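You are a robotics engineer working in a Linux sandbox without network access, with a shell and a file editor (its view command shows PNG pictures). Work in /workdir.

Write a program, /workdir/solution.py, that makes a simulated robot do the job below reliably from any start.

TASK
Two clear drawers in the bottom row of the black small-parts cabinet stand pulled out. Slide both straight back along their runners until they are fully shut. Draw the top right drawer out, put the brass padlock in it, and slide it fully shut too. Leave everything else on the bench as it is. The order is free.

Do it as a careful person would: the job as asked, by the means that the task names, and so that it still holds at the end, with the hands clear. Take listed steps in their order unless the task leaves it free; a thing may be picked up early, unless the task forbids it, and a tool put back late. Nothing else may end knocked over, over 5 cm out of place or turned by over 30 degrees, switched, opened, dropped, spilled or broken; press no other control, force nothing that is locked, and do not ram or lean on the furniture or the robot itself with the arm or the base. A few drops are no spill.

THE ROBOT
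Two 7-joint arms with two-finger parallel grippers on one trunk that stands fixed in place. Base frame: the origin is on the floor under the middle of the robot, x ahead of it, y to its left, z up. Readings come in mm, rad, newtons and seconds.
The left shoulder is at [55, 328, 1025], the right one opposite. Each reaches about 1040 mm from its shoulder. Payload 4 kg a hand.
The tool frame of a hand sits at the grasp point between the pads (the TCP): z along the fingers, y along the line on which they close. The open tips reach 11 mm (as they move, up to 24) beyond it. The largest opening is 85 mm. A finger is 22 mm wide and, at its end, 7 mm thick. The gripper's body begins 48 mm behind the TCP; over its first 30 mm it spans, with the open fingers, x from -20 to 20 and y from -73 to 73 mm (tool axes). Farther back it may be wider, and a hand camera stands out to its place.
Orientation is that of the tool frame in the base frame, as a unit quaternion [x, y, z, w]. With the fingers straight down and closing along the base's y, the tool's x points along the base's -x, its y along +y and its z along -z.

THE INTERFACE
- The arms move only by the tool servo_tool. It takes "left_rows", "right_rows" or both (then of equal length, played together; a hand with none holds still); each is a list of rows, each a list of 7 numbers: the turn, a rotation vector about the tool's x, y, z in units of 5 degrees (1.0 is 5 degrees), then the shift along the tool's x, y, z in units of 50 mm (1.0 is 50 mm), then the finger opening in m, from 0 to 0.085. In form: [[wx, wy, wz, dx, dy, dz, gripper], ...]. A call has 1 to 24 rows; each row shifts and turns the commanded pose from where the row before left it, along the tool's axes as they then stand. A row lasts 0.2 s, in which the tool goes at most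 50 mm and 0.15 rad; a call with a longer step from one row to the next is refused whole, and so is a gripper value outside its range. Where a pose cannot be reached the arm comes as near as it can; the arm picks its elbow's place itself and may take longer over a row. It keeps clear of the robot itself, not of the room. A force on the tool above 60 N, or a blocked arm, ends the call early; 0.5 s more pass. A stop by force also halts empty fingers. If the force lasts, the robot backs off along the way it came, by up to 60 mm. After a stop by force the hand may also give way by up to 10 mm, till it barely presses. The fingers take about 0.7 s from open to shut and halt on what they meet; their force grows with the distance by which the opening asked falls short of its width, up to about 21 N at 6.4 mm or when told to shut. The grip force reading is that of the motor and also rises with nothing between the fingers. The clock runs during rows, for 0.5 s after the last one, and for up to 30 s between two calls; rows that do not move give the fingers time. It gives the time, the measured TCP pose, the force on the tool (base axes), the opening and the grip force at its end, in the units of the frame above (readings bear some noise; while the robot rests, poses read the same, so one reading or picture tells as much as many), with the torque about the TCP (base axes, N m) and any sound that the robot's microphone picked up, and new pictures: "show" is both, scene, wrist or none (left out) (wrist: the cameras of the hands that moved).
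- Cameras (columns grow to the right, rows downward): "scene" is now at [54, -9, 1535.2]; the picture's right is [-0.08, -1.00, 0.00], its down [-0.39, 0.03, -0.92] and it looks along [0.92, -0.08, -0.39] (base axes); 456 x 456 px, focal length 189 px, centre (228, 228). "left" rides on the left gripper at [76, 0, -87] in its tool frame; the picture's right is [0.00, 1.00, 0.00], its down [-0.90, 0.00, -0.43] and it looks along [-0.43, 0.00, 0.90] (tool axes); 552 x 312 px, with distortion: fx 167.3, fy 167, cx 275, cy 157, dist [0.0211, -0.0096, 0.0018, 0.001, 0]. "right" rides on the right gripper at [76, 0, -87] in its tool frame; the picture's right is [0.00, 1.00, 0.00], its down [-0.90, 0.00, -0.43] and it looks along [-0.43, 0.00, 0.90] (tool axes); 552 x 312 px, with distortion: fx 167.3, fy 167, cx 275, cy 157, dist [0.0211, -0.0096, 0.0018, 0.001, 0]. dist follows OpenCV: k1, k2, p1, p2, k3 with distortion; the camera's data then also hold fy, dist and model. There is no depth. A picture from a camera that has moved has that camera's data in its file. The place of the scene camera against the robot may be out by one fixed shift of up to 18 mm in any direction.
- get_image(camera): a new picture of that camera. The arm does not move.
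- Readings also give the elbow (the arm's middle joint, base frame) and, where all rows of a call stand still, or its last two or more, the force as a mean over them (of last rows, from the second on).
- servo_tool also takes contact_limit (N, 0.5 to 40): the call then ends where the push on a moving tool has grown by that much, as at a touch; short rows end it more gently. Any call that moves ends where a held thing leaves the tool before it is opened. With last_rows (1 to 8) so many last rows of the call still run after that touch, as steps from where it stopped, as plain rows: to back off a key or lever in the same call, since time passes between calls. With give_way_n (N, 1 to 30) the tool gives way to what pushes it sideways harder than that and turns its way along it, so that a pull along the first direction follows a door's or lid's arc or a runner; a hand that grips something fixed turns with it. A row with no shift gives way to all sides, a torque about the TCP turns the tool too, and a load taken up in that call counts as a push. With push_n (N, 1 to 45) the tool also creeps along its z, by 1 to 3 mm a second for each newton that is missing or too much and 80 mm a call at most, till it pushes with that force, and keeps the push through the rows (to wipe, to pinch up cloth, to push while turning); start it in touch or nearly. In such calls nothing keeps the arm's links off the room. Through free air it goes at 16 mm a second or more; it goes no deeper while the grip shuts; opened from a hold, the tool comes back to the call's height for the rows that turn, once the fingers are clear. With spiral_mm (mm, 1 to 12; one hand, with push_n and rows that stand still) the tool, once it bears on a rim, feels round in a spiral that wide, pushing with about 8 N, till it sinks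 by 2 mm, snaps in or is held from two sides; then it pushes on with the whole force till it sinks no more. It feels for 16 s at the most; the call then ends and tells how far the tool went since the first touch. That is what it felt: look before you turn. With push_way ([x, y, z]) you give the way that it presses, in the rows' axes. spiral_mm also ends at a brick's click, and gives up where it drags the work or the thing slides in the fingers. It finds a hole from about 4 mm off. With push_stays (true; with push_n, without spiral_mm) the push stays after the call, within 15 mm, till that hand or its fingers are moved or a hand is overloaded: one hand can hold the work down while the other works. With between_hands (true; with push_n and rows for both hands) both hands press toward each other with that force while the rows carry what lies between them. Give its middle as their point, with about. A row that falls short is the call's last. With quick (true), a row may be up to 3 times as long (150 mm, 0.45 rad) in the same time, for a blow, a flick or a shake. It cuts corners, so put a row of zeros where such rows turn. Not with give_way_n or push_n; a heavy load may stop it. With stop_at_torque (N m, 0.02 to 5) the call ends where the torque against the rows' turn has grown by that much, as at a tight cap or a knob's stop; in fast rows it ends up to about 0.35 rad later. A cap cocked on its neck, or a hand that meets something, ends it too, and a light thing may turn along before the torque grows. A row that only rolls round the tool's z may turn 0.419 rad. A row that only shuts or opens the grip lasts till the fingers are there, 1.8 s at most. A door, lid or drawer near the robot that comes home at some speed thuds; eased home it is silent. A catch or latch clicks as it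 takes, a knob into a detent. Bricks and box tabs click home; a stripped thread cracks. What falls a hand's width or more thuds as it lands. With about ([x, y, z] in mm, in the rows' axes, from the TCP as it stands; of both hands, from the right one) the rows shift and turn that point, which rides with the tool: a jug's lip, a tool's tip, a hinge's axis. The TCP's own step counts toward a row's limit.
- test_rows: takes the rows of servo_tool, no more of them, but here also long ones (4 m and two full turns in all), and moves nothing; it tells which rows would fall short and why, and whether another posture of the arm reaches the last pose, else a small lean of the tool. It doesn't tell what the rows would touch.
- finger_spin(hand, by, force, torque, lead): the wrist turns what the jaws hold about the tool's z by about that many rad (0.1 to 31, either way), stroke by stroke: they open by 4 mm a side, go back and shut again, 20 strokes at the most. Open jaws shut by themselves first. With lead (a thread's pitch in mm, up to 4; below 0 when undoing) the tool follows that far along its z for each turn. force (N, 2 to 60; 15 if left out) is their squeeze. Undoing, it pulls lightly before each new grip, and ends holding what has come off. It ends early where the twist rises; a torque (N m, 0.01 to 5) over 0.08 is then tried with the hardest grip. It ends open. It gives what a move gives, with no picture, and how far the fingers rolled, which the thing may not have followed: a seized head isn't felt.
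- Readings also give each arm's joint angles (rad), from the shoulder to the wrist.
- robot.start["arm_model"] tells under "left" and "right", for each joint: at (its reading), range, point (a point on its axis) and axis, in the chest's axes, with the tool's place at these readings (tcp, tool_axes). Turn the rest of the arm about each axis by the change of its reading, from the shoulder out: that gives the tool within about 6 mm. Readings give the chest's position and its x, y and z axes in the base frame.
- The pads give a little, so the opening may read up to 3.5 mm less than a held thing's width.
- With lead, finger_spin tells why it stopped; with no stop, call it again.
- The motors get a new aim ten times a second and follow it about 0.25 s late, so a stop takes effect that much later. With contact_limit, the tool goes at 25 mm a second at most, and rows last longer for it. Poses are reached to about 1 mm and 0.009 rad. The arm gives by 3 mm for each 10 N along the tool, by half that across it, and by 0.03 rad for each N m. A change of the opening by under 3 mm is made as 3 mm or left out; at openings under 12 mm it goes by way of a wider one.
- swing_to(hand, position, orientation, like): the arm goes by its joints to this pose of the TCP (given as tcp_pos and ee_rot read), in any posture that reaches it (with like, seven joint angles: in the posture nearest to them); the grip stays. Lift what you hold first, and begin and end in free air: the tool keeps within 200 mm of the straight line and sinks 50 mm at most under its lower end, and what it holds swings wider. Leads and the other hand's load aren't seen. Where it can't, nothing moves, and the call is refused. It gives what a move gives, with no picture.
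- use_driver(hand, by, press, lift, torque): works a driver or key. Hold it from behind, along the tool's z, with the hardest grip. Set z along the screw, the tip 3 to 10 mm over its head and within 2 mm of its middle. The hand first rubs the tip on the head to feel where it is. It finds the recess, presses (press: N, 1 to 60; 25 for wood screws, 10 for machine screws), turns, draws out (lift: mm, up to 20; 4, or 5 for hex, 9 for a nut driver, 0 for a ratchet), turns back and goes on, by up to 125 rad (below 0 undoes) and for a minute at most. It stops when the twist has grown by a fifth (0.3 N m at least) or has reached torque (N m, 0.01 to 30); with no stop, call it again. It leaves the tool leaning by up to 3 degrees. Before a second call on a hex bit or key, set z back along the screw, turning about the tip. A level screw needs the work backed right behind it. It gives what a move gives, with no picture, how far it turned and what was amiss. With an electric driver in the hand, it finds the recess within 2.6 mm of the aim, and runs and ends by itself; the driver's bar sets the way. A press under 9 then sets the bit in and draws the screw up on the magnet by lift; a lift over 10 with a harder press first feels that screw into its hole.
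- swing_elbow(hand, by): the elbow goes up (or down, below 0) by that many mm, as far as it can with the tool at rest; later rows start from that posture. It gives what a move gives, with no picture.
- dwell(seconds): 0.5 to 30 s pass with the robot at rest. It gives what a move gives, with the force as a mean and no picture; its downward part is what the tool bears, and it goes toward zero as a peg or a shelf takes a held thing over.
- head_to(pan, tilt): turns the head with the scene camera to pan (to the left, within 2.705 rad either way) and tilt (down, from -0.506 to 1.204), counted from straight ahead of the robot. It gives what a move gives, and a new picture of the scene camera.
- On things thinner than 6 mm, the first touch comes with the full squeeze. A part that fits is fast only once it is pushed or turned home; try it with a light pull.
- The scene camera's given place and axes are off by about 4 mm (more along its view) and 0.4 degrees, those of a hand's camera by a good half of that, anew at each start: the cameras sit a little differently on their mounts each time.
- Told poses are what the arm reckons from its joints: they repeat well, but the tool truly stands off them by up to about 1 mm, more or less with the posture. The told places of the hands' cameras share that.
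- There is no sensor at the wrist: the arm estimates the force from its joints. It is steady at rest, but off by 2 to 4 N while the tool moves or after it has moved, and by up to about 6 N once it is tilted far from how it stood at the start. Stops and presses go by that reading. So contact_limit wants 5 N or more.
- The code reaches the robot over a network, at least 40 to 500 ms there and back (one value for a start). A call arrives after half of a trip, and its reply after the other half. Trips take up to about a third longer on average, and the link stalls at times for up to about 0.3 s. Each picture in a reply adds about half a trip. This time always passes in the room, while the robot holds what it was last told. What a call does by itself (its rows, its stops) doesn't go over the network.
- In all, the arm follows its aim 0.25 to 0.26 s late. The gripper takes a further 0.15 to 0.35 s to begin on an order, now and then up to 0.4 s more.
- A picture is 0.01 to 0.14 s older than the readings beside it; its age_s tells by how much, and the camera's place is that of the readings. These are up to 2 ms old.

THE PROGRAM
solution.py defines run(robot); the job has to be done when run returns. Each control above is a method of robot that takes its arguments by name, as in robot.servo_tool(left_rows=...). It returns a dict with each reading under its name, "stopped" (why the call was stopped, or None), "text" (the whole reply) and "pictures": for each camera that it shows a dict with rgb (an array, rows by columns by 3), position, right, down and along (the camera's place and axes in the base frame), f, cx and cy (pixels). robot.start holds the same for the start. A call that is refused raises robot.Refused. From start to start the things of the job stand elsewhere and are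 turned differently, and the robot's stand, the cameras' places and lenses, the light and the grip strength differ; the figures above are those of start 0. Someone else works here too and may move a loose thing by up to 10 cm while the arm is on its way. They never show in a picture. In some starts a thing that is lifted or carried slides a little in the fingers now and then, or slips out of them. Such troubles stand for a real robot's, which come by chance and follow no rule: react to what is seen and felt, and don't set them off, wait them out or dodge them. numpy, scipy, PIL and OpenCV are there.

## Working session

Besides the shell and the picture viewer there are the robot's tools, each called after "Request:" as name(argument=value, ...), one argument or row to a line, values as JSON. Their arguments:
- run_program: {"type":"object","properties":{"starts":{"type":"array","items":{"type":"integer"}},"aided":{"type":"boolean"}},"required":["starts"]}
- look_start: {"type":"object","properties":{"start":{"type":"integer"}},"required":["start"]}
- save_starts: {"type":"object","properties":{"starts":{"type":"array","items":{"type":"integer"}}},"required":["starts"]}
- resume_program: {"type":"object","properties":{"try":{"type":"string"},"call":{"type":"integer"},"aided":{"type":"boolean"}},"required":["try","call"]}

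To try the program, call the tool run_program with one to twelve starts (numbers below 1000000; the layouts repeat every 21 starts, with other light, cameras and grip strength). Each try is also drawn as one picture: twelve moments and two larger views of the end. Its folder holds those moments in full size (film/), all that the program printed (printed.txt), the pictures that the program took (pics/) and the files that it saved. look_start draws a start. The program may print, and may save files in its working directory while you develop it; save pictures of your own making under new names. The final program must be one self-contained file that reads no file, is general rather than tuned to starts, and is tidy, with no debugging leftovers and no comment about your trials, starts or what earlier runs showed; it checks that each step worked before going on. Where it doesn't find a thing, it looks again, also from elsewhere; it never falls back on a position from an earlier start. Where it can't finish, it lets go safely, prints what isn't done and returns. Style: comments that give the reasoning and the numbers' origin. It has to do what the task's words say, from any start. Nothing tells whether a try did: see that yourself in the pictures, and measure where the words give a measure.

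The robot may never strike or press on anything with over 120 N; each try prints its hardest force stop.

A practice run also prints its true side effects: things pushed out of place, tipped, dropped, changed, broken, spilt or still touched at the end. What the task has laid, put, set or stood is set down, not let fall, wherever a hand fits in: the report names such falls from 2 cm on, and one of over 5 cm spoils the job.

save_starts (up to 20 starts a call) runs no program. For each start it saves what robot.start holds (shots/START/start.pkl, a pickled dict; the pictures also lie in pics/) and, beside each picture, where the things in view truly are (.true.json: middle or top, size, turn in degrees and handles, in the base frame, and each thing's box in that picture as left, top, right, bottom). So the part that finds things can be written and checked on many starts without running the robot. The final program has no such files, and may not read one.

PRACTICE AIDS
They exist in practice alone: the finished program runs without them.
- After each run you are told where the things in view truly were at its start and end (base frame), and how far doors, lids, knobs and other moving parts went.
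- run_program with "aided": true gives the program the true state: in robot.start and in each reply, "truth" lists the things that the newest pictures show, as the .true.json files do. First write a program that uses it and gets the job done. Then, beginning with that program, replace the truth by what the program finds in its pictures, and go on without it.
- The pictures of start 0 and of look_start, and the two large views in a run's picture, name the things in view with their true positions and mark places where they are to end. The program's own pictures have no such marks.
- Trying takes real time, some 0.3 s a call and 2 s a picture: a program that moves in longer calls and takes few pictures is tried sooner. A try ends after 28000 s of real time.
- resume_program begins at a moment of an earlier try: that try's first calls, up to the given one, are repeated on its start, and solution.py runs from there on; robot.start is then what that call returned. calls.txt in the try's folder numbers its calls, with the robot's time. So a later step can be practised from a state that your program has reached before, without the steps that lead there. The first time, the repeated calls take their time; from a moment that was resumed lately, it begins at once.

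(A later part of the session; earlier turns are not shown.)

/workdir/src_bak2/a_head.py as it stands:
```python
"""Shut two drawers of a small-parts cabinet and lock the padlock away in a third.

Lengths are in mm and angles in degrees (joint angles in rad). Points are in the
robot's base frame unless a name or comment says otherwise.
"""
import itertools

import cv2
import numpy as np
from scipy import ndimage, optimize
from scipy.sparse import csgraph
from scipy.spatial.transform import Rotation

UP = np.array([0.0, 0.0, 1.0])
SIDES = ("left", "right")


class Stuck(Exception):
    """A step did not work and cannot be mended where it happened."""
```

```bash
cd /workdir && cat src/a_head.py src/b_robot.py src/c_body.py
```

```text
"""Shut two drawers of a small-parts cabinet and put the brass padlock away in a third.

The cabinet is found by its grid of drawers. Pictures from above then give a map of
what stands on the bench, show which drawers are out, and where the padlock lies.
Each step is planned against that map, for either hand, and ends on a touch or a
look that tells whether it worked.

Lengths are in mm and angles in degrees (joint angles in rad). Points are in the
robot's base frame unless a name or comment says otherwise. A pose is a pair: the
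place of the TCP, and the tool's axes as the columns of a matrix.
"""
import itertools

import cv2
import numpy as np
from scipy import ndimage, optimize
from scipy.sparse import csgraph
from scipy.spatial.transform import Rotation

UP = np.array([0.0, 0.0, 1.0])
SIDES = ("left", "right")


class Stuck(Exception):
    """A step did not work and cannot be mended where it happened."""


# ------------------------------------------------------------------ the robot

# From the robot's data sheet.
OPEN = 85.0                                # largest opening of the fingers
PAD = 11.0                                 # half the width of a finger
TOUCH = 7.0                                # N, clear of the 4 N by which the force reading wanders
CAMERA_AT = np.array([76.0, 0.0, -87.0])   # hand camera, in the tool frame
CAMERA_DIP = 25.5                          # its view leans this far toward the fingers


def other(side):
    return SIDES[side == "left"]


def level(heading):
    """The horizontal unit vector of a heading."""
    a = np.radians(heading)
    return np.array([np.cos(a), np.sin(a), 0.0])


def heading_of(vector):
    return np.degrees(np.arctan2(vector[1], vector[0]))


def wrapped(angle, period=360.0):
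    return (angle + period / 2) % period - period / 2


def attitude(heading, pitch):
    """Tool axes (columns) with the fingers `pitch` below level and closing level.

    The camera is on top, or ahead when the fingers point straight down.
    """
    p = np.radians(pitch)
    z = level(heading) * np.cos(p) - UP * np.sin(p)
    x = level(heading) * np.sin(p) + UP * np.cos(p)
    return np.column_stack([x, level(heading - 90), z])


def tip_reach(opening):
    """How far the fingertips stand beyond the TCP.

    Each finger swings on a 57.5 mm link, so the tips go from 11 mm when open to
    24 mm when shut.
    """
    return np.sqrt(57.5 ** 2 - (opening / 2 - 5.5) ** 2) - 33.0


def tip_pose(tip, tool, opening):
    """The pose that brings the point between the fingertips to `tip`."""
    return tip - tool[:, 2] * tip_reach(opening), tool


def view_pose(target, distance, heading, dip):
    """The pose that shows a target 12 degrees above the picture's middle, clear of the fingers."""
    tool = attitude(heading, dip + 12 - CAMERA_DIP)
    return target - distance * attitude(heading, dip)[:, 2] - tool @ CAMERA_AT, tool


def hand_spheres(opening):
    """Spheres (x, y, z, radius; tool frame) round hand and wrist, pads first.

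    The sizes are read off pictures of one hand taken with the other's camera.
    """
    tip, half, part = tip_reach(opening), opening / 2, opening / OPEN
    knuckle = np.array([half + 21, tip - 47])
    crank = np.array([52 + 9 * part, -62 - 18 * part])
    links = [np.array([half + 8, tip - 42]), knuckle, (knuckle + crank) / 2, crank]
    signs = list(itertools.product((-1, 1), repeat=2))
    spheres = [(5.5 * i, (half + 3.5) * j, tip - d, 6) for d in (6, 18, 30) for i, j in signs]
    spheres += [(8 * i, y * j, z, 12) for y, z in links for i, j in signs]
    spheres += [(9 * i, (half / 2 + 10) * j, tip / 2 - 56, 12) for i, j in signs]   # inner links
    spheres += [(10 * i, y, -78, 23) for y in (-18, 0, 18) for i in (-1, 1)]  # palm
    spheres += [(80, 0, -96, 21), (55, 0, -113, 10)]                          # camera, stalk
    spheres += [(-41, 6 * i, -98 + 10 * j, 16) for i, j in signs]             # box opposite it
    spheres += [(55, y, -151, 15) for y in (-34, -12, 12, 34)]                # wrist module
    spheres += [(0, 0, z, 39) for z in (-120, -150, -180, -210)]
    spheres += [(0, 0, -245, 42), (0, 0, -280, 47), (0, 0, -310, 48)]         # wrist joint
    return np.array(spheres, float)


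PADS = 12      # so many of the spheres make the two pads


class Arm:
    """Kinematics of one arm. Every method works on many postures at once."""

    def __init__(self, start, side):
        model = start["arm_model"][side]
        chest, axes = np.array(start["chest position"]), np.array(start["chest axes"])
        self.zero = np.array(model["at"])
        self.low, self.high = np.array(model["range"]).T
        self.points = chest + np.array(model["point"]) @ axes
        self.axes = np.array(model["axis"]) @ axes
        self.tcp = chest + np.array(model["tcp"]) @ axes
        self.tool = (np.array(model["tool_axes"]) @ axes).T
        self.shoulder = self.points[1]
        self.upper, self.fore, self.hand = (np.linalg.norm(a - b) for a, b in (
            (self.points[3], self.points[1]), (self.points[5], self.points[3]), (self.tcp, self.points[5])))

    def within_reach(self, places, tools):
        """A quick test: the wrist is short of full stretch, and not over the shoulder's axis."""
        wrist = places - self.hand * tools[:, :, 2] - self.shoulder
        return (np.linalg.norm(wrist, axis=1) < self.upper + self.fore - 8) & (np.hypot(*wrist.T[:2]) > 100)

    def forward(self, q):
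        """TCP, tool axes, and each joint's point and axis for postures q (n x 7)."""
        turned = np.tile(np.eye(3), (len(q), 1, 1))
        shift = np.zeros((len(q), 3))
        points, axes = [], []
        for j in range(7):
            points.append(turned @ self.points[j] + shift)
            axes.append(turned @ self.axes[j])
            turn = Rotation.from_rotvec(axes[j] * (q[:, j:j + 1] - self.zero[j])).as_matrix()
            turned = turn @ turned
            shift = (turn @ (shift - points[j])[..., None])[..., 0] + points[j]
        return turned @ self.tcp + shift, turned @ self.tool, np.stack(points, 1), np.stack(axes, 1)

    def inverse(self, places, tools):
        """Elbow-up postures for tool poses, and which of them are sound.

        The arm is first laid out in the upright plane through shoulder and wrist,
        then damped Newton steps close the rest. A sound posture keeps 0.15 rad
        from every stop, so the arm is also a little short of full stretch.
        """
        upper, fore = self.upper, self.fore
        wrist = places - self.hand * tools[:, :, 2] - self.shoulder
        span = np.clip(np.linalg.norm(wrist, axis=1), upper - fore + 1, upper + fore - 1)
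        q = np.zeros((len(places), 7))
        q[:, 0] = np.arctan2(wrist[:, 1], wrist[:, 0]) * self.axes[0, 2]
        q[:, 1] = (np.arctan2(np.hypot(*wrist.T[:2]), wrist[:, 2])
                   - np.arccos((upper ** 2 + span ** 2 - fore ** 2) / (2 * upper * span)))
        q[:, 3] = np.arccos((span ** 2 - upper ** 2 - fore ** 2) / (2 * upper * fore))
        ahead = np.sum(tools[:, :2, 2] * wrist[:, :2], 1) / np.hypot(*wrist.T[:2])
        q[:, 5] = np.arctan2(ahead, tools[:, 2, 2]) % (2 * np.pi) - q[:, 1] - q[:, 3]
        _, tool, _, axes = self.forward(q)
        q[:, 6] = np.arctan2(np.sum(np.cross(tool[:, :, 0], tools[:, :, 0]) * axes[:, 6], 1),
                             np.sum(tool[:, :, 0] * tools[:, :, 0], 1))
        lever = 300.0     # weighs a turn against a shift: about the hand's length
        for _ in range(25):
            place, tool, points, axes = self.forward(q)
            turn = Rotation.from_matrix(tools @ tool.transpose(0, 2, 1)).as_rotvec()
            error = np.hstack([(places - place) / lever, turn])
            jacobian = np.concatenate([np.cross(axes, place[:, None] - points) / lever, axes], 2)
            jacobian[:, 2] *= 0.3      # the upper arm's roll lowers the elbow: spare it
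            normal = jacobian.transpose(0, 2, 1) @ jacobian + 2e-3 * np.eye(6)
            step = (jacobian @ np.linalg.solve(normal, error[..., None]))[..., 0]
            step[:, 2] *= 0.3
            step /= np.maximum(1.0, np.abs(step).max(1, keepdims=True) / 0.4)
            q = np.clip(q + step, self.low + 0.15, self.high - 0.15)
        return q, np.linalg.norm(error, axis=1) * lever < 1.0

    def posture(self, pose):
        return self.inverse(pose[0][None], pose[1][None])[0][0]

    def spheres(self, q, opening, pose=None):
        """Centres (n x m x 3) and radii of spheres round the hand and the arm's 100 mm thick links."""
        place, tool, points, _ = self.forward(q)
        if pose is not None:
            place, tool = pose
        hand = hand_spheres(opening)
        centres = [place[:, None] + hand[:, :3] @ tool.transpose(0, 2, 1)]
        parts = np.linspace(0, 1, 7)[1:, None]
        for a, b in ((5, 3), (3, 1)):
            centres.append(points[:, a:a + 1] + parts * (points[:, b:b + 1] - points[:, a:a + 1]))
        return np.concatenate(centres, 1), np.r_[hand[:, 3], np.full(2 * len(parts), 50.0)]


def between(a, b, count):
    """`count` poses on the straight way from pose a (left out) to pose b."""
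    parts = np.arange(1, count + 1)[:, None] / count
    turns = Rotation.from_rotvec(parts * Rotation.from_matrix(a[1].T @ b[1]).as_rotvec())
    return list(zip(a[0] + parts * (b[0] - a[0]), a[1] @ turns.as_matrix()))


def angle_between(tool_a, tool_b):
    return np.degrees(np.arccos(np.clip((np.sum(tool_a * tool_b) - 1) / 2, -1, 1)))


def fine_steps(poses, step, turn):
    """The way through `poses`, cut into steps of at most `step` mm and `turn` degrees."""
    way = [poses[0]]
    for a, b in zip(poses, poses[1:]):
        count = np.ceil(max(np.linalg.norm(b[0] - a[0]) / step, angle_between(a[1], b[1]) / turn, 1))
        way += between(a, b, int(count))
    return way


def stacked(poses):
    return np.array([p[0] for p in poses]), np.array([p[1] for p in poses])


class Picture:
    """One picture with its camera, and a mask of what the robot's arms leave in view."""

    def __init__(self, data, own_spheres, shift=0.0):
        self.rgb = np.asarray(data["rgb"], np.float32)
        self.place = np.array(data["position"], float) + shift
        self.axes = np.array([data["right"], data["down"], data["along"]], float)
        self.focal = np.array([data["f"], data.get("fy", data["f"])])
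        self.middle = np.array([data["cx"], data["cy"]])
        self.lens = np.array(data.get("dist", np.zeros(5)), float)
        self.shade = np.log(self.rgb.mean(2) + 10)      # on a log scale, contrasts hold in any light
        rows, columns = np.indices(self.shade.shape)
        pixels = np.dstack([columns, rows]).reshape(-1, 1, 2).astype(np.float32)
        matrix = np.array([[self.focal[0], 0, self.middle[0]], [0, self.focal[1], self.middle[1]], [0, 0, 1]])
        flat = cv2.undistortPoints(pixels, matrix, self.lens).reshape(*self.shade.shape, 2)
        rays = np.dstack([flat, np.ones_like(self.shade)]) @ self.axes
        self.rays = rays / np.linalg.norm(rays, axis=2, keepdims=True)
        self.clear = np.ones(self.shade.shape, bool)
        for centre, radius in zip(*own_spheres):
            way = centre - self.place
            if np.linalg.norm(way) > radius + 25:      # not the camera's own housing
                self.clear &= self.rays @ way < np.sqrt(way @ way - (radius + 1) ** 2)

    def pixels(self, points):
        """Where points fall in the picture; far outside it if they are not in view."""
        local = (points - self.place) @ self.axes.T
        depth = np.maximum(local[..., 2], 1e-3)
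        x, y = local[..., 0] / depth, local[..., 1] / depth
        k1, k2, p1, p2, k3 = self.lens
        r2 = x * x + y * y
        ahead = r2 < 4.5      # past the picture's corners the lens formula folds back
        r2 = np.minimum(r2, 4.5)
        bend = 1 + r2 * (k1 + r2 * (k2 + r2 * k3))
        bent = np.stack([x * bend + 2 * p1 * x * y + p2 * (r2 + 2 * x * x),
                         y * bend + 2 * p2 * x * y + p1 * (r2 + 2 * y * y)], -1)
        return np.where(ahead[..., None], self.middle + self.focal * bent, -1e3).astype(np.float32)

    def sample(self, layer, points):
        """A layer of this picture at points (rows x columns x 3), and where it holds."""
        at = self.pixels(points)
        values = cv2.remap(np.asarray(layer, np.float32), at, None, cv2.INTER_LINEAR)
        seen = cv2.remap(self.clear.astype(np.float32), at, None, cv2.INTER_LINEAR) > 0.99
        return values, seen


def camera_shift(views):
    """How far a hand camera sits from its told place (tool frame), from its open fingers.

    The mount is out by a few mm, which matters next to a 22 mm pad. The pads are a
    target at a known place: each has a dark inner face with a lighter outline.
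    `views` pairs pictures with the hand's pose.
    """
    edges = (((PAD, 42.5, 2), (PAD, 42.5, -24), (1, 0, 0)), ((-PAD, 42.5, 2), (-PAD, 42.5, -24), (-1, 0, 0)),
             ((6, 42.5, 11), (-6, 42.5, 11), (0, 0, 1)), ((PAD, 43.5, -26.5), (PAD, 47.5, -26.5), (0, 0, 1)))
    light, dark = (np.vstack([(np.linspace(a, b, 8) + sign * np.array(outward)) * (1, finger, 1)
                              for a, b, outward in edges for finger in (-1, 1)]) for sign in (1, -1))
    best = np.zeros(3)
    for span in (np.arange(-10, 10.1, 1.0), np.arange(-1.5, 1.6, 0.25)):      # coarse, then fine
        shifts = best + np.array(list(itertools.product(span, repeat=3)))
        contrast = 0.0
        for picture, (place, tool) in views:
            for points, sign in ((light, 1), (dark, -1)):
                contrast += sign * picture.sample(picture.shade, place + (points - shifts[:, None]) @ tool.T)[0].mean(1)
        best = shifts[np.argmax(contrast)]
    return best


class Body:
    """The robot's controls in terms of poses."""

    def __init__(self, robot):
        self.robot = robot
        self.reply = robot.start
        self.arms = {side: Arm(robot.start, side) for side in SIDES}
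        self.asked = {side: OPEN for side in SIDES}
        self.camera_shift = {side: np.zeros(3) for side in SIDES}

    def pose(self, side):
        return (np.array(self.reply[side + "_tcp_pos"], float),
                Rotation.from_quat(self.reply[side + "_ee_rot"]).as_matrix())

    def joints(self, side):
        return np.array(self.reply[side + "_joint angles"], float)

    def opening(self, side):
        return self.reply[side + "_gripper_width"]

    def tip(self, side):
        """The point between the fingertips."""
        place, tool = self.pose(side)
        return place + tool[:, 2] * tip_reach(self.opening(side))

    def spheres(self, side):
        centres, radii = self.arms[side].spheres(
            self.joints(side)[None], self.opening(side), stacked([self.pose(side)]))
        return centres[0], radii

    def picture(self, camera):
        data = self.robot.get_image(camera=camera)["pictures"][camera]
        shift = self.pose(camera)[1] @ self.camera_shift[camera] if camera in SIDES else 0.0
        return Picture(data, [np.concatenate(both) for both in zip(*map(self.spheres, SIDES))], shift)

    def grip(self, side, opening):
        """Set the fingers and return the opening that they come to."""
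        if opening != self.asked[side]:
            self.asked[side] = opening
            self.reply = self.robot.servo_tool(**{side + "_rows": [[0.0] * 6 + [opening / 1000]]})
        return self.opening(side)

    def play(self, side, poses, step, **options):
        """Go straight through poses, `step` mm a row; False if a call is stopped or refused."""
        # Rows count in units of 5 degrees and 50 mm, and a call takes 24 of them.
        way = fine_steps([self.pose(side), *poses], step, min(5.0, step / 4))
        rows = [[*(Rotation.from_matrix(a[1].T @ b[1]).as_rotvec(degrees=True) / 5),
                 *(a[1].T @ (b[0] - a[0]) / 50), self.asked[side] / 1000] for a, b in zip(way, way[1:])]
        for first in range(0, len(rows), 24):
            try:
                self.reply = self.robot.servo_tool(**{side + "_rows": rows[first:first + 24]}, **options)
            except self.robot.Refused:
                return False
            if self.reply["stopped"]:
                return False
        return True

    def glide(self, side, poses, step=25.0):
        """Go through free air; False if the hand does not get there."""
        # Rows count from the arm's aim, which lies deeper than a hand that starts in touch.
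        return self.play(side, poses, step) and (
            self.is_at(side, poses[-1]) or self.play(side, poses[-1:], step) and self.is_at(side, poses[-1]))

    def shift(self, side, by):
        place, tool = self.pose(side)
        return self.glide(side, [(place + by, tool)], 15)

    def feel(self, side, pose, step, force=TOUCH):
        """Go toward a pose till something holds the hand; False if nothing does.

        The force is only estimated and may stop the hand in free air, so a touch
        counts once a second try gets no farther. Short rows make that one gentle.
        """
        for attempt in range(6):
            before = self.pose(side)[0]
            if self.play(side, [pose], min(step, 3) if attempt else step, contact_limit=force):
                return False
            if self.has_lost_load() or attempt and np.linalg.norm(self.pose(side)[0] - before) < 2.5:
                break
        return True

    def has_lost_load(self):
        return "left the tool" in (self.reply["stopped"] or "")

    def swing(self, side, pose):
        """Go by the joints to a pose; False if the robot declines or does not get there."""
        try:
            self.reply = self.robot.swing_to(
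                hand=side, position=pose[0].tolist(), like=self.arms[side].posture(pose).tolist(),
                orientation=Rotation.from_matrix(pose[1]).as_quat().tolist())
        except self.robot.Refused:
            return False
        return self.is_at(side, pose)

    def is_at(self, side, pose):
        # Poses are reached to about 1 mm and half a degree; several times that is a miss.
        place, tool = self.pose(side)
        return np.linalg.norm(place - pose[0]) < 5 and angle_between(tool, pose[1]) < 2.5
```

```bash
cd /workdir && cat src/d_cabinet.py src/e_bench.py src/f_lock.py
```

```text
# ---------------------------------------------------------------- the cabinet

# The cabinet's build, measured on pictures of it and by touch.
CABINET = np.array([400.0, 156.0, 300.0])   # width, depth, height
COLUMNS = 97.0 * (np.arange(4) - 1.5)       # drawer middles, to the right of the middle
ROWS = 38.0 + 73.0 * np.arange(4)           # drawer middles, above the bench
FRONT = np.array([88.0, 62.0])              # a drawer's front, flush with the frame when shut
TAB = np.array([56.0, 16.0, 6.0])           # its tab: width, depth, height above the middle
TRAVEL = 125.0                              # a drawer stops this far out
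BARS = -5.5                                 # the dark gaps look as if this far behind the face
FLOOR, RIM = -26.0, 32.0                    # its floor and rim, from its middle


class Cabinet:
    """The cabinet's frame: from the foot of its face to the right, outward and up."""

    def __init__(self, origin, heading):
        self.origin = np.asarray(origin, float)
        self.heading = heading          # the way in which the drawers shut
        self.axes = np.array([level(heading - 90), -level(heading), UP])

    def world(self, right, out, up):
        return self.origin + np.stack(np.broadcast_arrays(right, out, up), -1) @ self.axes

    def local(self, points):
        return (points - self.origin) @ self.axes.T


def face_pattern(step):
    """Grid over the face (right, up) and its look: pale fronts between black bars."""
    right, up = np.meshgrid(np.arange(-194, 195, step), np.arange(2, 295, step))
    inside = np.minimum(FRONT[0] / 2 - np.abs(right[..., None] - COLUMNS).min(2),
                        FRONT[1] / 2 - np.abs(up[..., None] - ROWS).min(2))
    return right, up, np.clip(0.5 + inside / (2 * step), 0, 1).astype(np.float32)


def spot_cabinet(pictures):
    """Try every upright plane within reach for the grid of drawers, in all pictures at once.

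    Each plane is 2400 mm wide and spans the heights from 650 to 1400 mm, at which a
    cabinet on a workbench can be. It is drawn at about the pictures' own resolution.
    """
    step = 6.0
    pattern = face_pattern(step)[2]
    flats = []
    for picture in pictures:
        matrix = np.array([[picture.focal[0], 0, picture.middle[0]],
                           [0, picture.focal[1], picture.middle[1]], [0, 0, 1]])
        flats.append((cv2.undistort(picture.shade, matrix, picture.lens), matrix @ picture.axes, picture.place))
    best = (-1.0, None)
    for heading, distance in itertools.product(np.arange(-90, 91, 7.5), np.arange(150, 1200, 15.0)):
        plane = Cabinet(level(heading) * distance + level(heading + 90) * 1200 + UP * 650, heading)
        score = 0.0
        for flat, camera, place in flats:
            if plane.local(place)[1] > 100:       # only a camera in front of the face sees it
                mapping = camera @ np.column_stack([plane.axes[0] * step, UP * step, plane.origin - place])
                face = cv2.warpPerspective(flat, mapping, (400, 125), borderMode=cv2.BORDER_REPLICATE,
                                           flags=cv2.INTER_LINEAR | cv2.WARP_INVERSE_MAP)
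                score = score + cv2.matchTemplate(face, pattern, cv2.TM_CCOEFF_NORMED).clip(0) / len(flats)
        if np.max(score) > best[0]:
            row, column = np.unravel_index(np.argmax(score), np.shape(score)) if np.ndim(score) else (0, 0)
            best = (np.max(score), Cabinet(plane.world(column * step + 194, 0, row * step - 2), heading))
    return best[1]


def fit_cabinet(cabinet, pictures):
    """Shift and turn the grid till it lies best on the bars; gives it and its correlation."""
    def moved(change):
        return Cabinet(cabinet.world(*change[:3]), cabinet.heading + change[3] / 3.5)   # mm at its ends

    def misfit(change, right, up, pattern, layers):
        points = moved(change).world(right, BARS, up)
        total = count = 0.0
        for picture, layer in zip(pictures, layers):
            values, seen = picture.sample(layer, points)
            if seen.mean() > 0.3:
                total += np.corrcoef(values[seen], pattern[seen])[0, 1] * seen.sum()
                count += seen.sum()
        return -total / max(count, 1)

    for step, blur in ((6.0, 1.2), (2.0, 0.5)):      # coarse, then fine
        layers = [cv2.GaussianBlur(picture.shade, (0, 0), blur) for picture in pictures]
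        best = optimize.minimize(misfit, np.zeros(4), (*face_pattern(step), layers), method="Nelder-Mead",
                                 options={"initial_simplex": np.eye(5, 4, -1) * step, "xatol": 0.1, "fatol": 1e-4})
        cabinet = moved(best.x)
    return cabinet, -best.fun


# ------------------------------------------------------------------ the bench


def compare_with_wood(picture, cabinet):
    """Give a picture the layers `wood` (bare bench), `brass` and `steel` (0 to 1).

    Light and colour cast differ from camera to camera, so each pixel is held against
    the wood around it, as log ratios: warmth (red over blue), yellowness (green over
    the other two) and brightness. Their units are what the wood's grain stays within.
    """
    logs = np.log(cv2.GaussianBlur(picture.rgb, (0, 0), 0.7) + 8)
    colour = logs @ np.array([[1, 0, -1], [-0.5, 1, -0.5], [1 / 3] * 3], np.float32).T
    dip = np.minimum(picture.rays[..., 2:], -0.01)
    lands = cabinet.local(picture.place + picture.rays * (cabinet.origin[2] - picture.place[2]) / dip)
    # The bench top runs from the cabinet a metre to its left, and is 600 mm deep.
    sample = colour[picture.clear & (np.abs(lands[..., :2] - (-350, 150)) < (650, 300)).all(2)]
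    if len(sample) < 1000:      # too little of it to judge by
        picture.wood = np.zeros_like(picture.clear)
        picture.yellow = picture.brass = picture.steel = np.zeros_like(picture.shade)
        return
    usual = np.median(sample[sample[:, 0] > np.percentile(sample[:, 0], 80) - 0.15], 0)   # wood is the warm part
    likely = picture.clear & (np.abs(colour - usual) < (0.25, 0.08, 0.7)).all(2)
    wood = likely & (np.abs(colour - usual - (0.03, 0, 0)) < (0.08, 0.04, 0.4)).all(2)
    for _ in range(4):      # the wood grows out over shadows and sheen, but not over edges
        weight = cv2.GaussianBlur(wood.astype(np.float32), (0, 0), 9)[..., None]
        around = (cv2.GaussianBlur(colour * wood[..., None], (0, 0), 9) + 0.01 * usual) / (weight + 0.01)
        off = (colour - around) / (0.09, 0.04, 0.25)
        wood = likely & (np.linalg.norm(off, axis=2) < 1)
    blobs, _ = ndimage.label(~wood)
    pixel_area = ((cabinet.origin[2] - picture.place[2]) / dip[..., 0] / picture.focal[0]) ** 2
    things = ~wood & (np.bincount(blobs.ravel(), pixel_area.ravel())[blobs] > 200)      # less is a speck of paint
    picture.wood = cv2.morphologyEx(things.astype(np.uint8), cv2.MORPH_CLOSE, np.ones((5, 5), np.uint8)) == 0
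    # In these units brass is 3 yellower than the wood and yellow plastic over 5. Where
    # brass mirrors a lamp it is white instead. Steel is 2.7 colder and not yellow.
    warmth, yellowness, brightness = off.transpose(2, 0, 1)
    picture.yellow = np.clip(np.minimum(yellowness - 0.75, 6.0 - yellowness) / 1.5, 0, 1)
    glare = np.clip(-1.0 - warmth, 0, 1) * np.clip(2 * brightness - 0.6, 0, 1)
    picture.brass = np.maximum(picture.yellow, glare)
    picture.steel = np.clip(-warmth / 2.5, 0, 1) * (1 - picture.yellow)


class Bench:
    """What stands on the bench, as a grid of cells in the cabinet's frame.

    There is no depth, but a cell that a camera sees bare wood through is empty. What
    no picture has cleared counts as filled, so the map errs on the safe side.
    """

    CELL = 5.0
    LOW = np.array([-1000.0, -155.0, 0.0])     # from the wall to beyond the front edge,
    SHAPE = (280, 150, 42)                     # and up past bottles and cans

    def __init__(self, cabinet):
        self.cabinet = cabinet
        self.filled = np.ones(self.SHAPE, bool)
        self.seen_bare = np.zeros(self.SHAPE[:2])
        self.seen = np.zeros(self.SHAPE[:2])
        self.floor = self.LOW + self.CELL * np.dstack([*np.indices(self.SHAPE[:2]), np.zeros(self.SHAPE[:2])])
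        self.ground = cabinet.origin + self.floor @ cabinet.axes

    def add(self, picture):
        compare_with_wood(picture, self.cabinet)
        wood, seen = picture.sample(picture.wood, self.ground)
        self.seen += seen
        self.seen_bare += seen & (wood > 0.5)
        for layer in range(self.SHAPE[2]):
            points = self.ground + UP * self.CELL * layer
            # Where a pixel is wider than a cell, it could miss a pencil.
            near = np.linalg.norm(points - picture.place, axis=2) < 1.1 * self.CELL * picture.focal[0]
            wood = cv2.remap(picture.wood.astype(np.uint8), picture.pixels(points), None, cv2.INTER_NEAREST)
            self.filled[..., layer] &= ~(near & (wood > 0))

    def bare(self):
        """The ground that most pictures show as wood; in the others something hides it."""
        return self.seen_bare > 0.5 * self.seen

    def outline(self):
        """The bench top: the convex outline of the largest stretch that is mostly seen bare."""
        labels, _ = ndimage.label(self.bare() & (self.seen_bare >= 2))
        stretch = np.argwhere(labels == 1 + np.argmax(np.bincount(labels.ravel(), minlength=2)[1:]))
        top = np.zeros(self.SHAPE[:2], np.uint8)
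        if len(stretch):
            cv2.fillConvexPoly(top, cv2.convexHull(stretch[:, ::-1].astype(np.int32)), 1)
        return top > 0

    def open_drawers(self):
        """The bottom drawers that stand out, and how far: so far they hide the bench."""
        found = {}
        outs = self.floor[0, :, 1]
        for column, middle in enumerate(COLUMNS):
            lane = np.abs(self.floor[:, 0, 0] - middle) < 25
            bare = (outs > 10) & (self.seen_bare[lane].sum(0) > 0.4 * self.seen[lane].sum(0))
            out = outs[bare].min(initial=TRAVEL)
            if out > 35:      # a shut drawer's tab and shadow hide 15 to 20 mm
                found[column, 0] = out
        return found

    def things(self, leave_out):
        """The filled cells that belong to something standing on the bench.

        The cabinet and its drawers are known better than this, and so is what
        `leave_out` (a mask of the ground) covers. Filled air with no foot under it is
        merely unseen, but for an overhang of a handle's size.
        """
        right, out, _ = self.floor.transpose(2, 0, 1)
        known = leave_out | ((np.abs(right) < CABINET[0] / 2 + 10) & (out < TRAVEL + TAB[1]))
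        filled = self.filled & (ndimage.binary_erosion(self.outline(), iterations=2) & ~known)[..., None]
        # The foot of a glossy thing mirrors the wood, so its lowest 40 mm may be missing.
        filled[:, :, :8] = np.logical_or.accumulate(filled[:, :, 7::-1], 2)[:, :, ::-1]
        standing = np.logical_and.accumulate(filled, 2) & ~self.bare()[..., None]
        things = standing | filled & ndimage.maximum_filter(standing, (9, 9, 1))
        things[:, :, 0] = False
        return things


# ---------------------------------------------------------------- the padlock

# The padlock's build, measured on pictures of it and between the fingers.
LOCK = np.array([36.0, 40.0, 15.0])     # its body: length, width, thickness
SHACKLE = np.array([26.0, 28.0])        # how far the shackle stands out of it, and how wide


class Padlock:
    """A padlock that lies flat: its body's middle on the bench, and its shackle's heading."""

    size = LOCK

    def __init__(self, place, heading):
        self.place, self.heading = np.asarray(place, float), heading
        self.axes = np.array([level(heading), level(heading + 90), UP])
        self.failed = []        # the holds that have come to nothing where it lies

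    def world(self, points):
        return self.place + np.asarray(points, float) @ self.axes

    def corners(self):
        """The body's corners and the end of the shackle."""
        body = np.array(list(itertools.product((-0.5, 0.5), (-0.5, 0.5), (0, 1)))) * LOCK
        return self.world([*body, (LOCK[0] / 2 + SHACKLE[0], 0, LOCK[2] / 2)])

    def covers(self, ground, margin):
        along, across, _ = np.moveaxis((ground - self.place) @ self.axes.T, -1, 0)
        return ((np.abs(along - SHACKLE[0] / 2) < (LOCK[0] + SHACKLE[0]) / 2 + margin)
                & (np.abs(across) < LOCK[1] / 2 + margin))

    @staticmethod
    def layer(picture):
        """The layer of a picture in which the body shows."""
        return picture.brass

    def body_likeness(self, picture):
        """How well that layer covers the top and ends at the outline (0 to 1), and how much is in view."""
        eye = (picture.place - self.place) @ self.axes.T
        spread = np.linspace(-0.36, 0.36, 9)[:, None]
        top = np.hstack([spread, spread * (-1) ** np.arange(9)[:, None], np.ones((9, 1))]) * self.size
        inner, outer = [], []
        for normal in np.array([(1, 0, 0), (-1, 0, 0), (0, 1, 0), (0, -1, 0)]):
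            # On a side that faces the camera the outline is the lower edge.
            height = 0.0 if eye @ normal > self.size @ np.abs(normal) / 2 else self.size[2]
            edge = (normal / 2 + spread * np.cross(UP, normal)) * self.size + UP * height
            inner.append(edge - 2.5 * normal)
            outer.append(edge + 2.5 * normal)
        shows, seen = picture.sample(self.layer(picture), self.world([top, *inner, *outer]))
        return (shows[1:5] - shows[5:]).mean() * shows[0].mean(), seen.mean()

    def likeness(self, picture):
        """The same with the shackle, which tells the heading: steel along its bow, none 8 mm in or out."""
        bend = np.radians(np.linspace(-110, 110, 9))
        bows = [np.column_stack([LOCK[0] / 2 + SHACKLE[0] - SHACKLE[1] / 2 + radius * np.cos(bend),
                                 radius * np.sin(bend), np.full(9, LOCK[2] / 2)]) for radius in (11, 3, 19)]
        steel, seen = picture.sample(picture.steel, self.world(bows))
        body, body_seen = self.body_likeness(picture)
        return 0.7 * body + 0.3 * (steel[0] - steel[1:].mean(0)).mean(), 0.75 * body_seen + 0.25 * seen.mean()


class Upright(Padlock):
    """A padlock that a fall has left on its side or its base, with its broad faces along its heading."""

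    size = np.array([38.0, LOCK[2], 38.0])      # between the two, which differ by 4 mm
    likeness = Padlock.body_likeness

    @staticmethod
    def layer(picture):
        """From above it is mostly glare and steel, so its outline against the wood has to do."""
        return ~picture.wood


def fit_padlock(place, pictures, kind=Padlock):
    """The padlock that best explains the brass near a place, and its likeness."""
    def misfit(guess):
        lock = kind([*guess[:2], place[2]], guess[2] * 2)      # half degrees weigh about like mm
        likeness, seen = np.array([lock.likeness(picture) for picture in pictures]).T
        return -(likeness * seen).sum() / max(seen.sum(), 1.0)

    starts = sorted(([*place[:2], heading / 2] for heading in range(0, 360, 15)), key=misfit)
    best = min((optimize.minimize(misfit, start, method="Nelder-Mead", options={
        "initial_simplex": start + 4 * np.eye(4, 3, -1), "xatol": 0.2, "fatol": 1e-3})
        for start in starts[:6]), key=lambda result: result.fun)
    return kind([*best.x[:2], place[2]], wrapped(best.x[2] * 2)), -best.fun


def find_padlocks(bench, pictures, where, kind=Padlock):
    """Padlocks that these pictures may show `where` (a mask of the ground), the likeliest first."""
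    total, count = np.zeros(bench.SHAPE[:2]), 0.0
    for picture in pictures:
        shows, seen = picture.sample(kind.layer(picture), bench.ground + UP * kind.size[2] * 0.7)
        total, count = total + shows * seen, count + seen
    shows = total / np.maximum(count, 1)
    # A patch of the body's size (5 cells) with little of its kind around it.
    patch = 1.5 * (cv2.blur(shows, (5, 5)) - cv2.blur(shows, (15, 15))) * where
    peaks = np.argwhere((patch == ndimage.maximum_filter(patch, 9)) & (patch > 0.35))
    found = []
    for cell in sorted(map(tuple, peaks), key=lambda cell: -patch[cell])[:5]:
        place = bench.ground[cell]
        showing = [picture for picture in pictures if picture.sample(picture.shade, place[None, None])[1].all()]
        if showing and all(np.linalg.norm(lock.place - place) > LOCK[0] / 2 for lock, _ in found):
            found.append(fit_padlock(place, showing, kind))
    return sorted(found, key=lambda pair: -pair[1])
```

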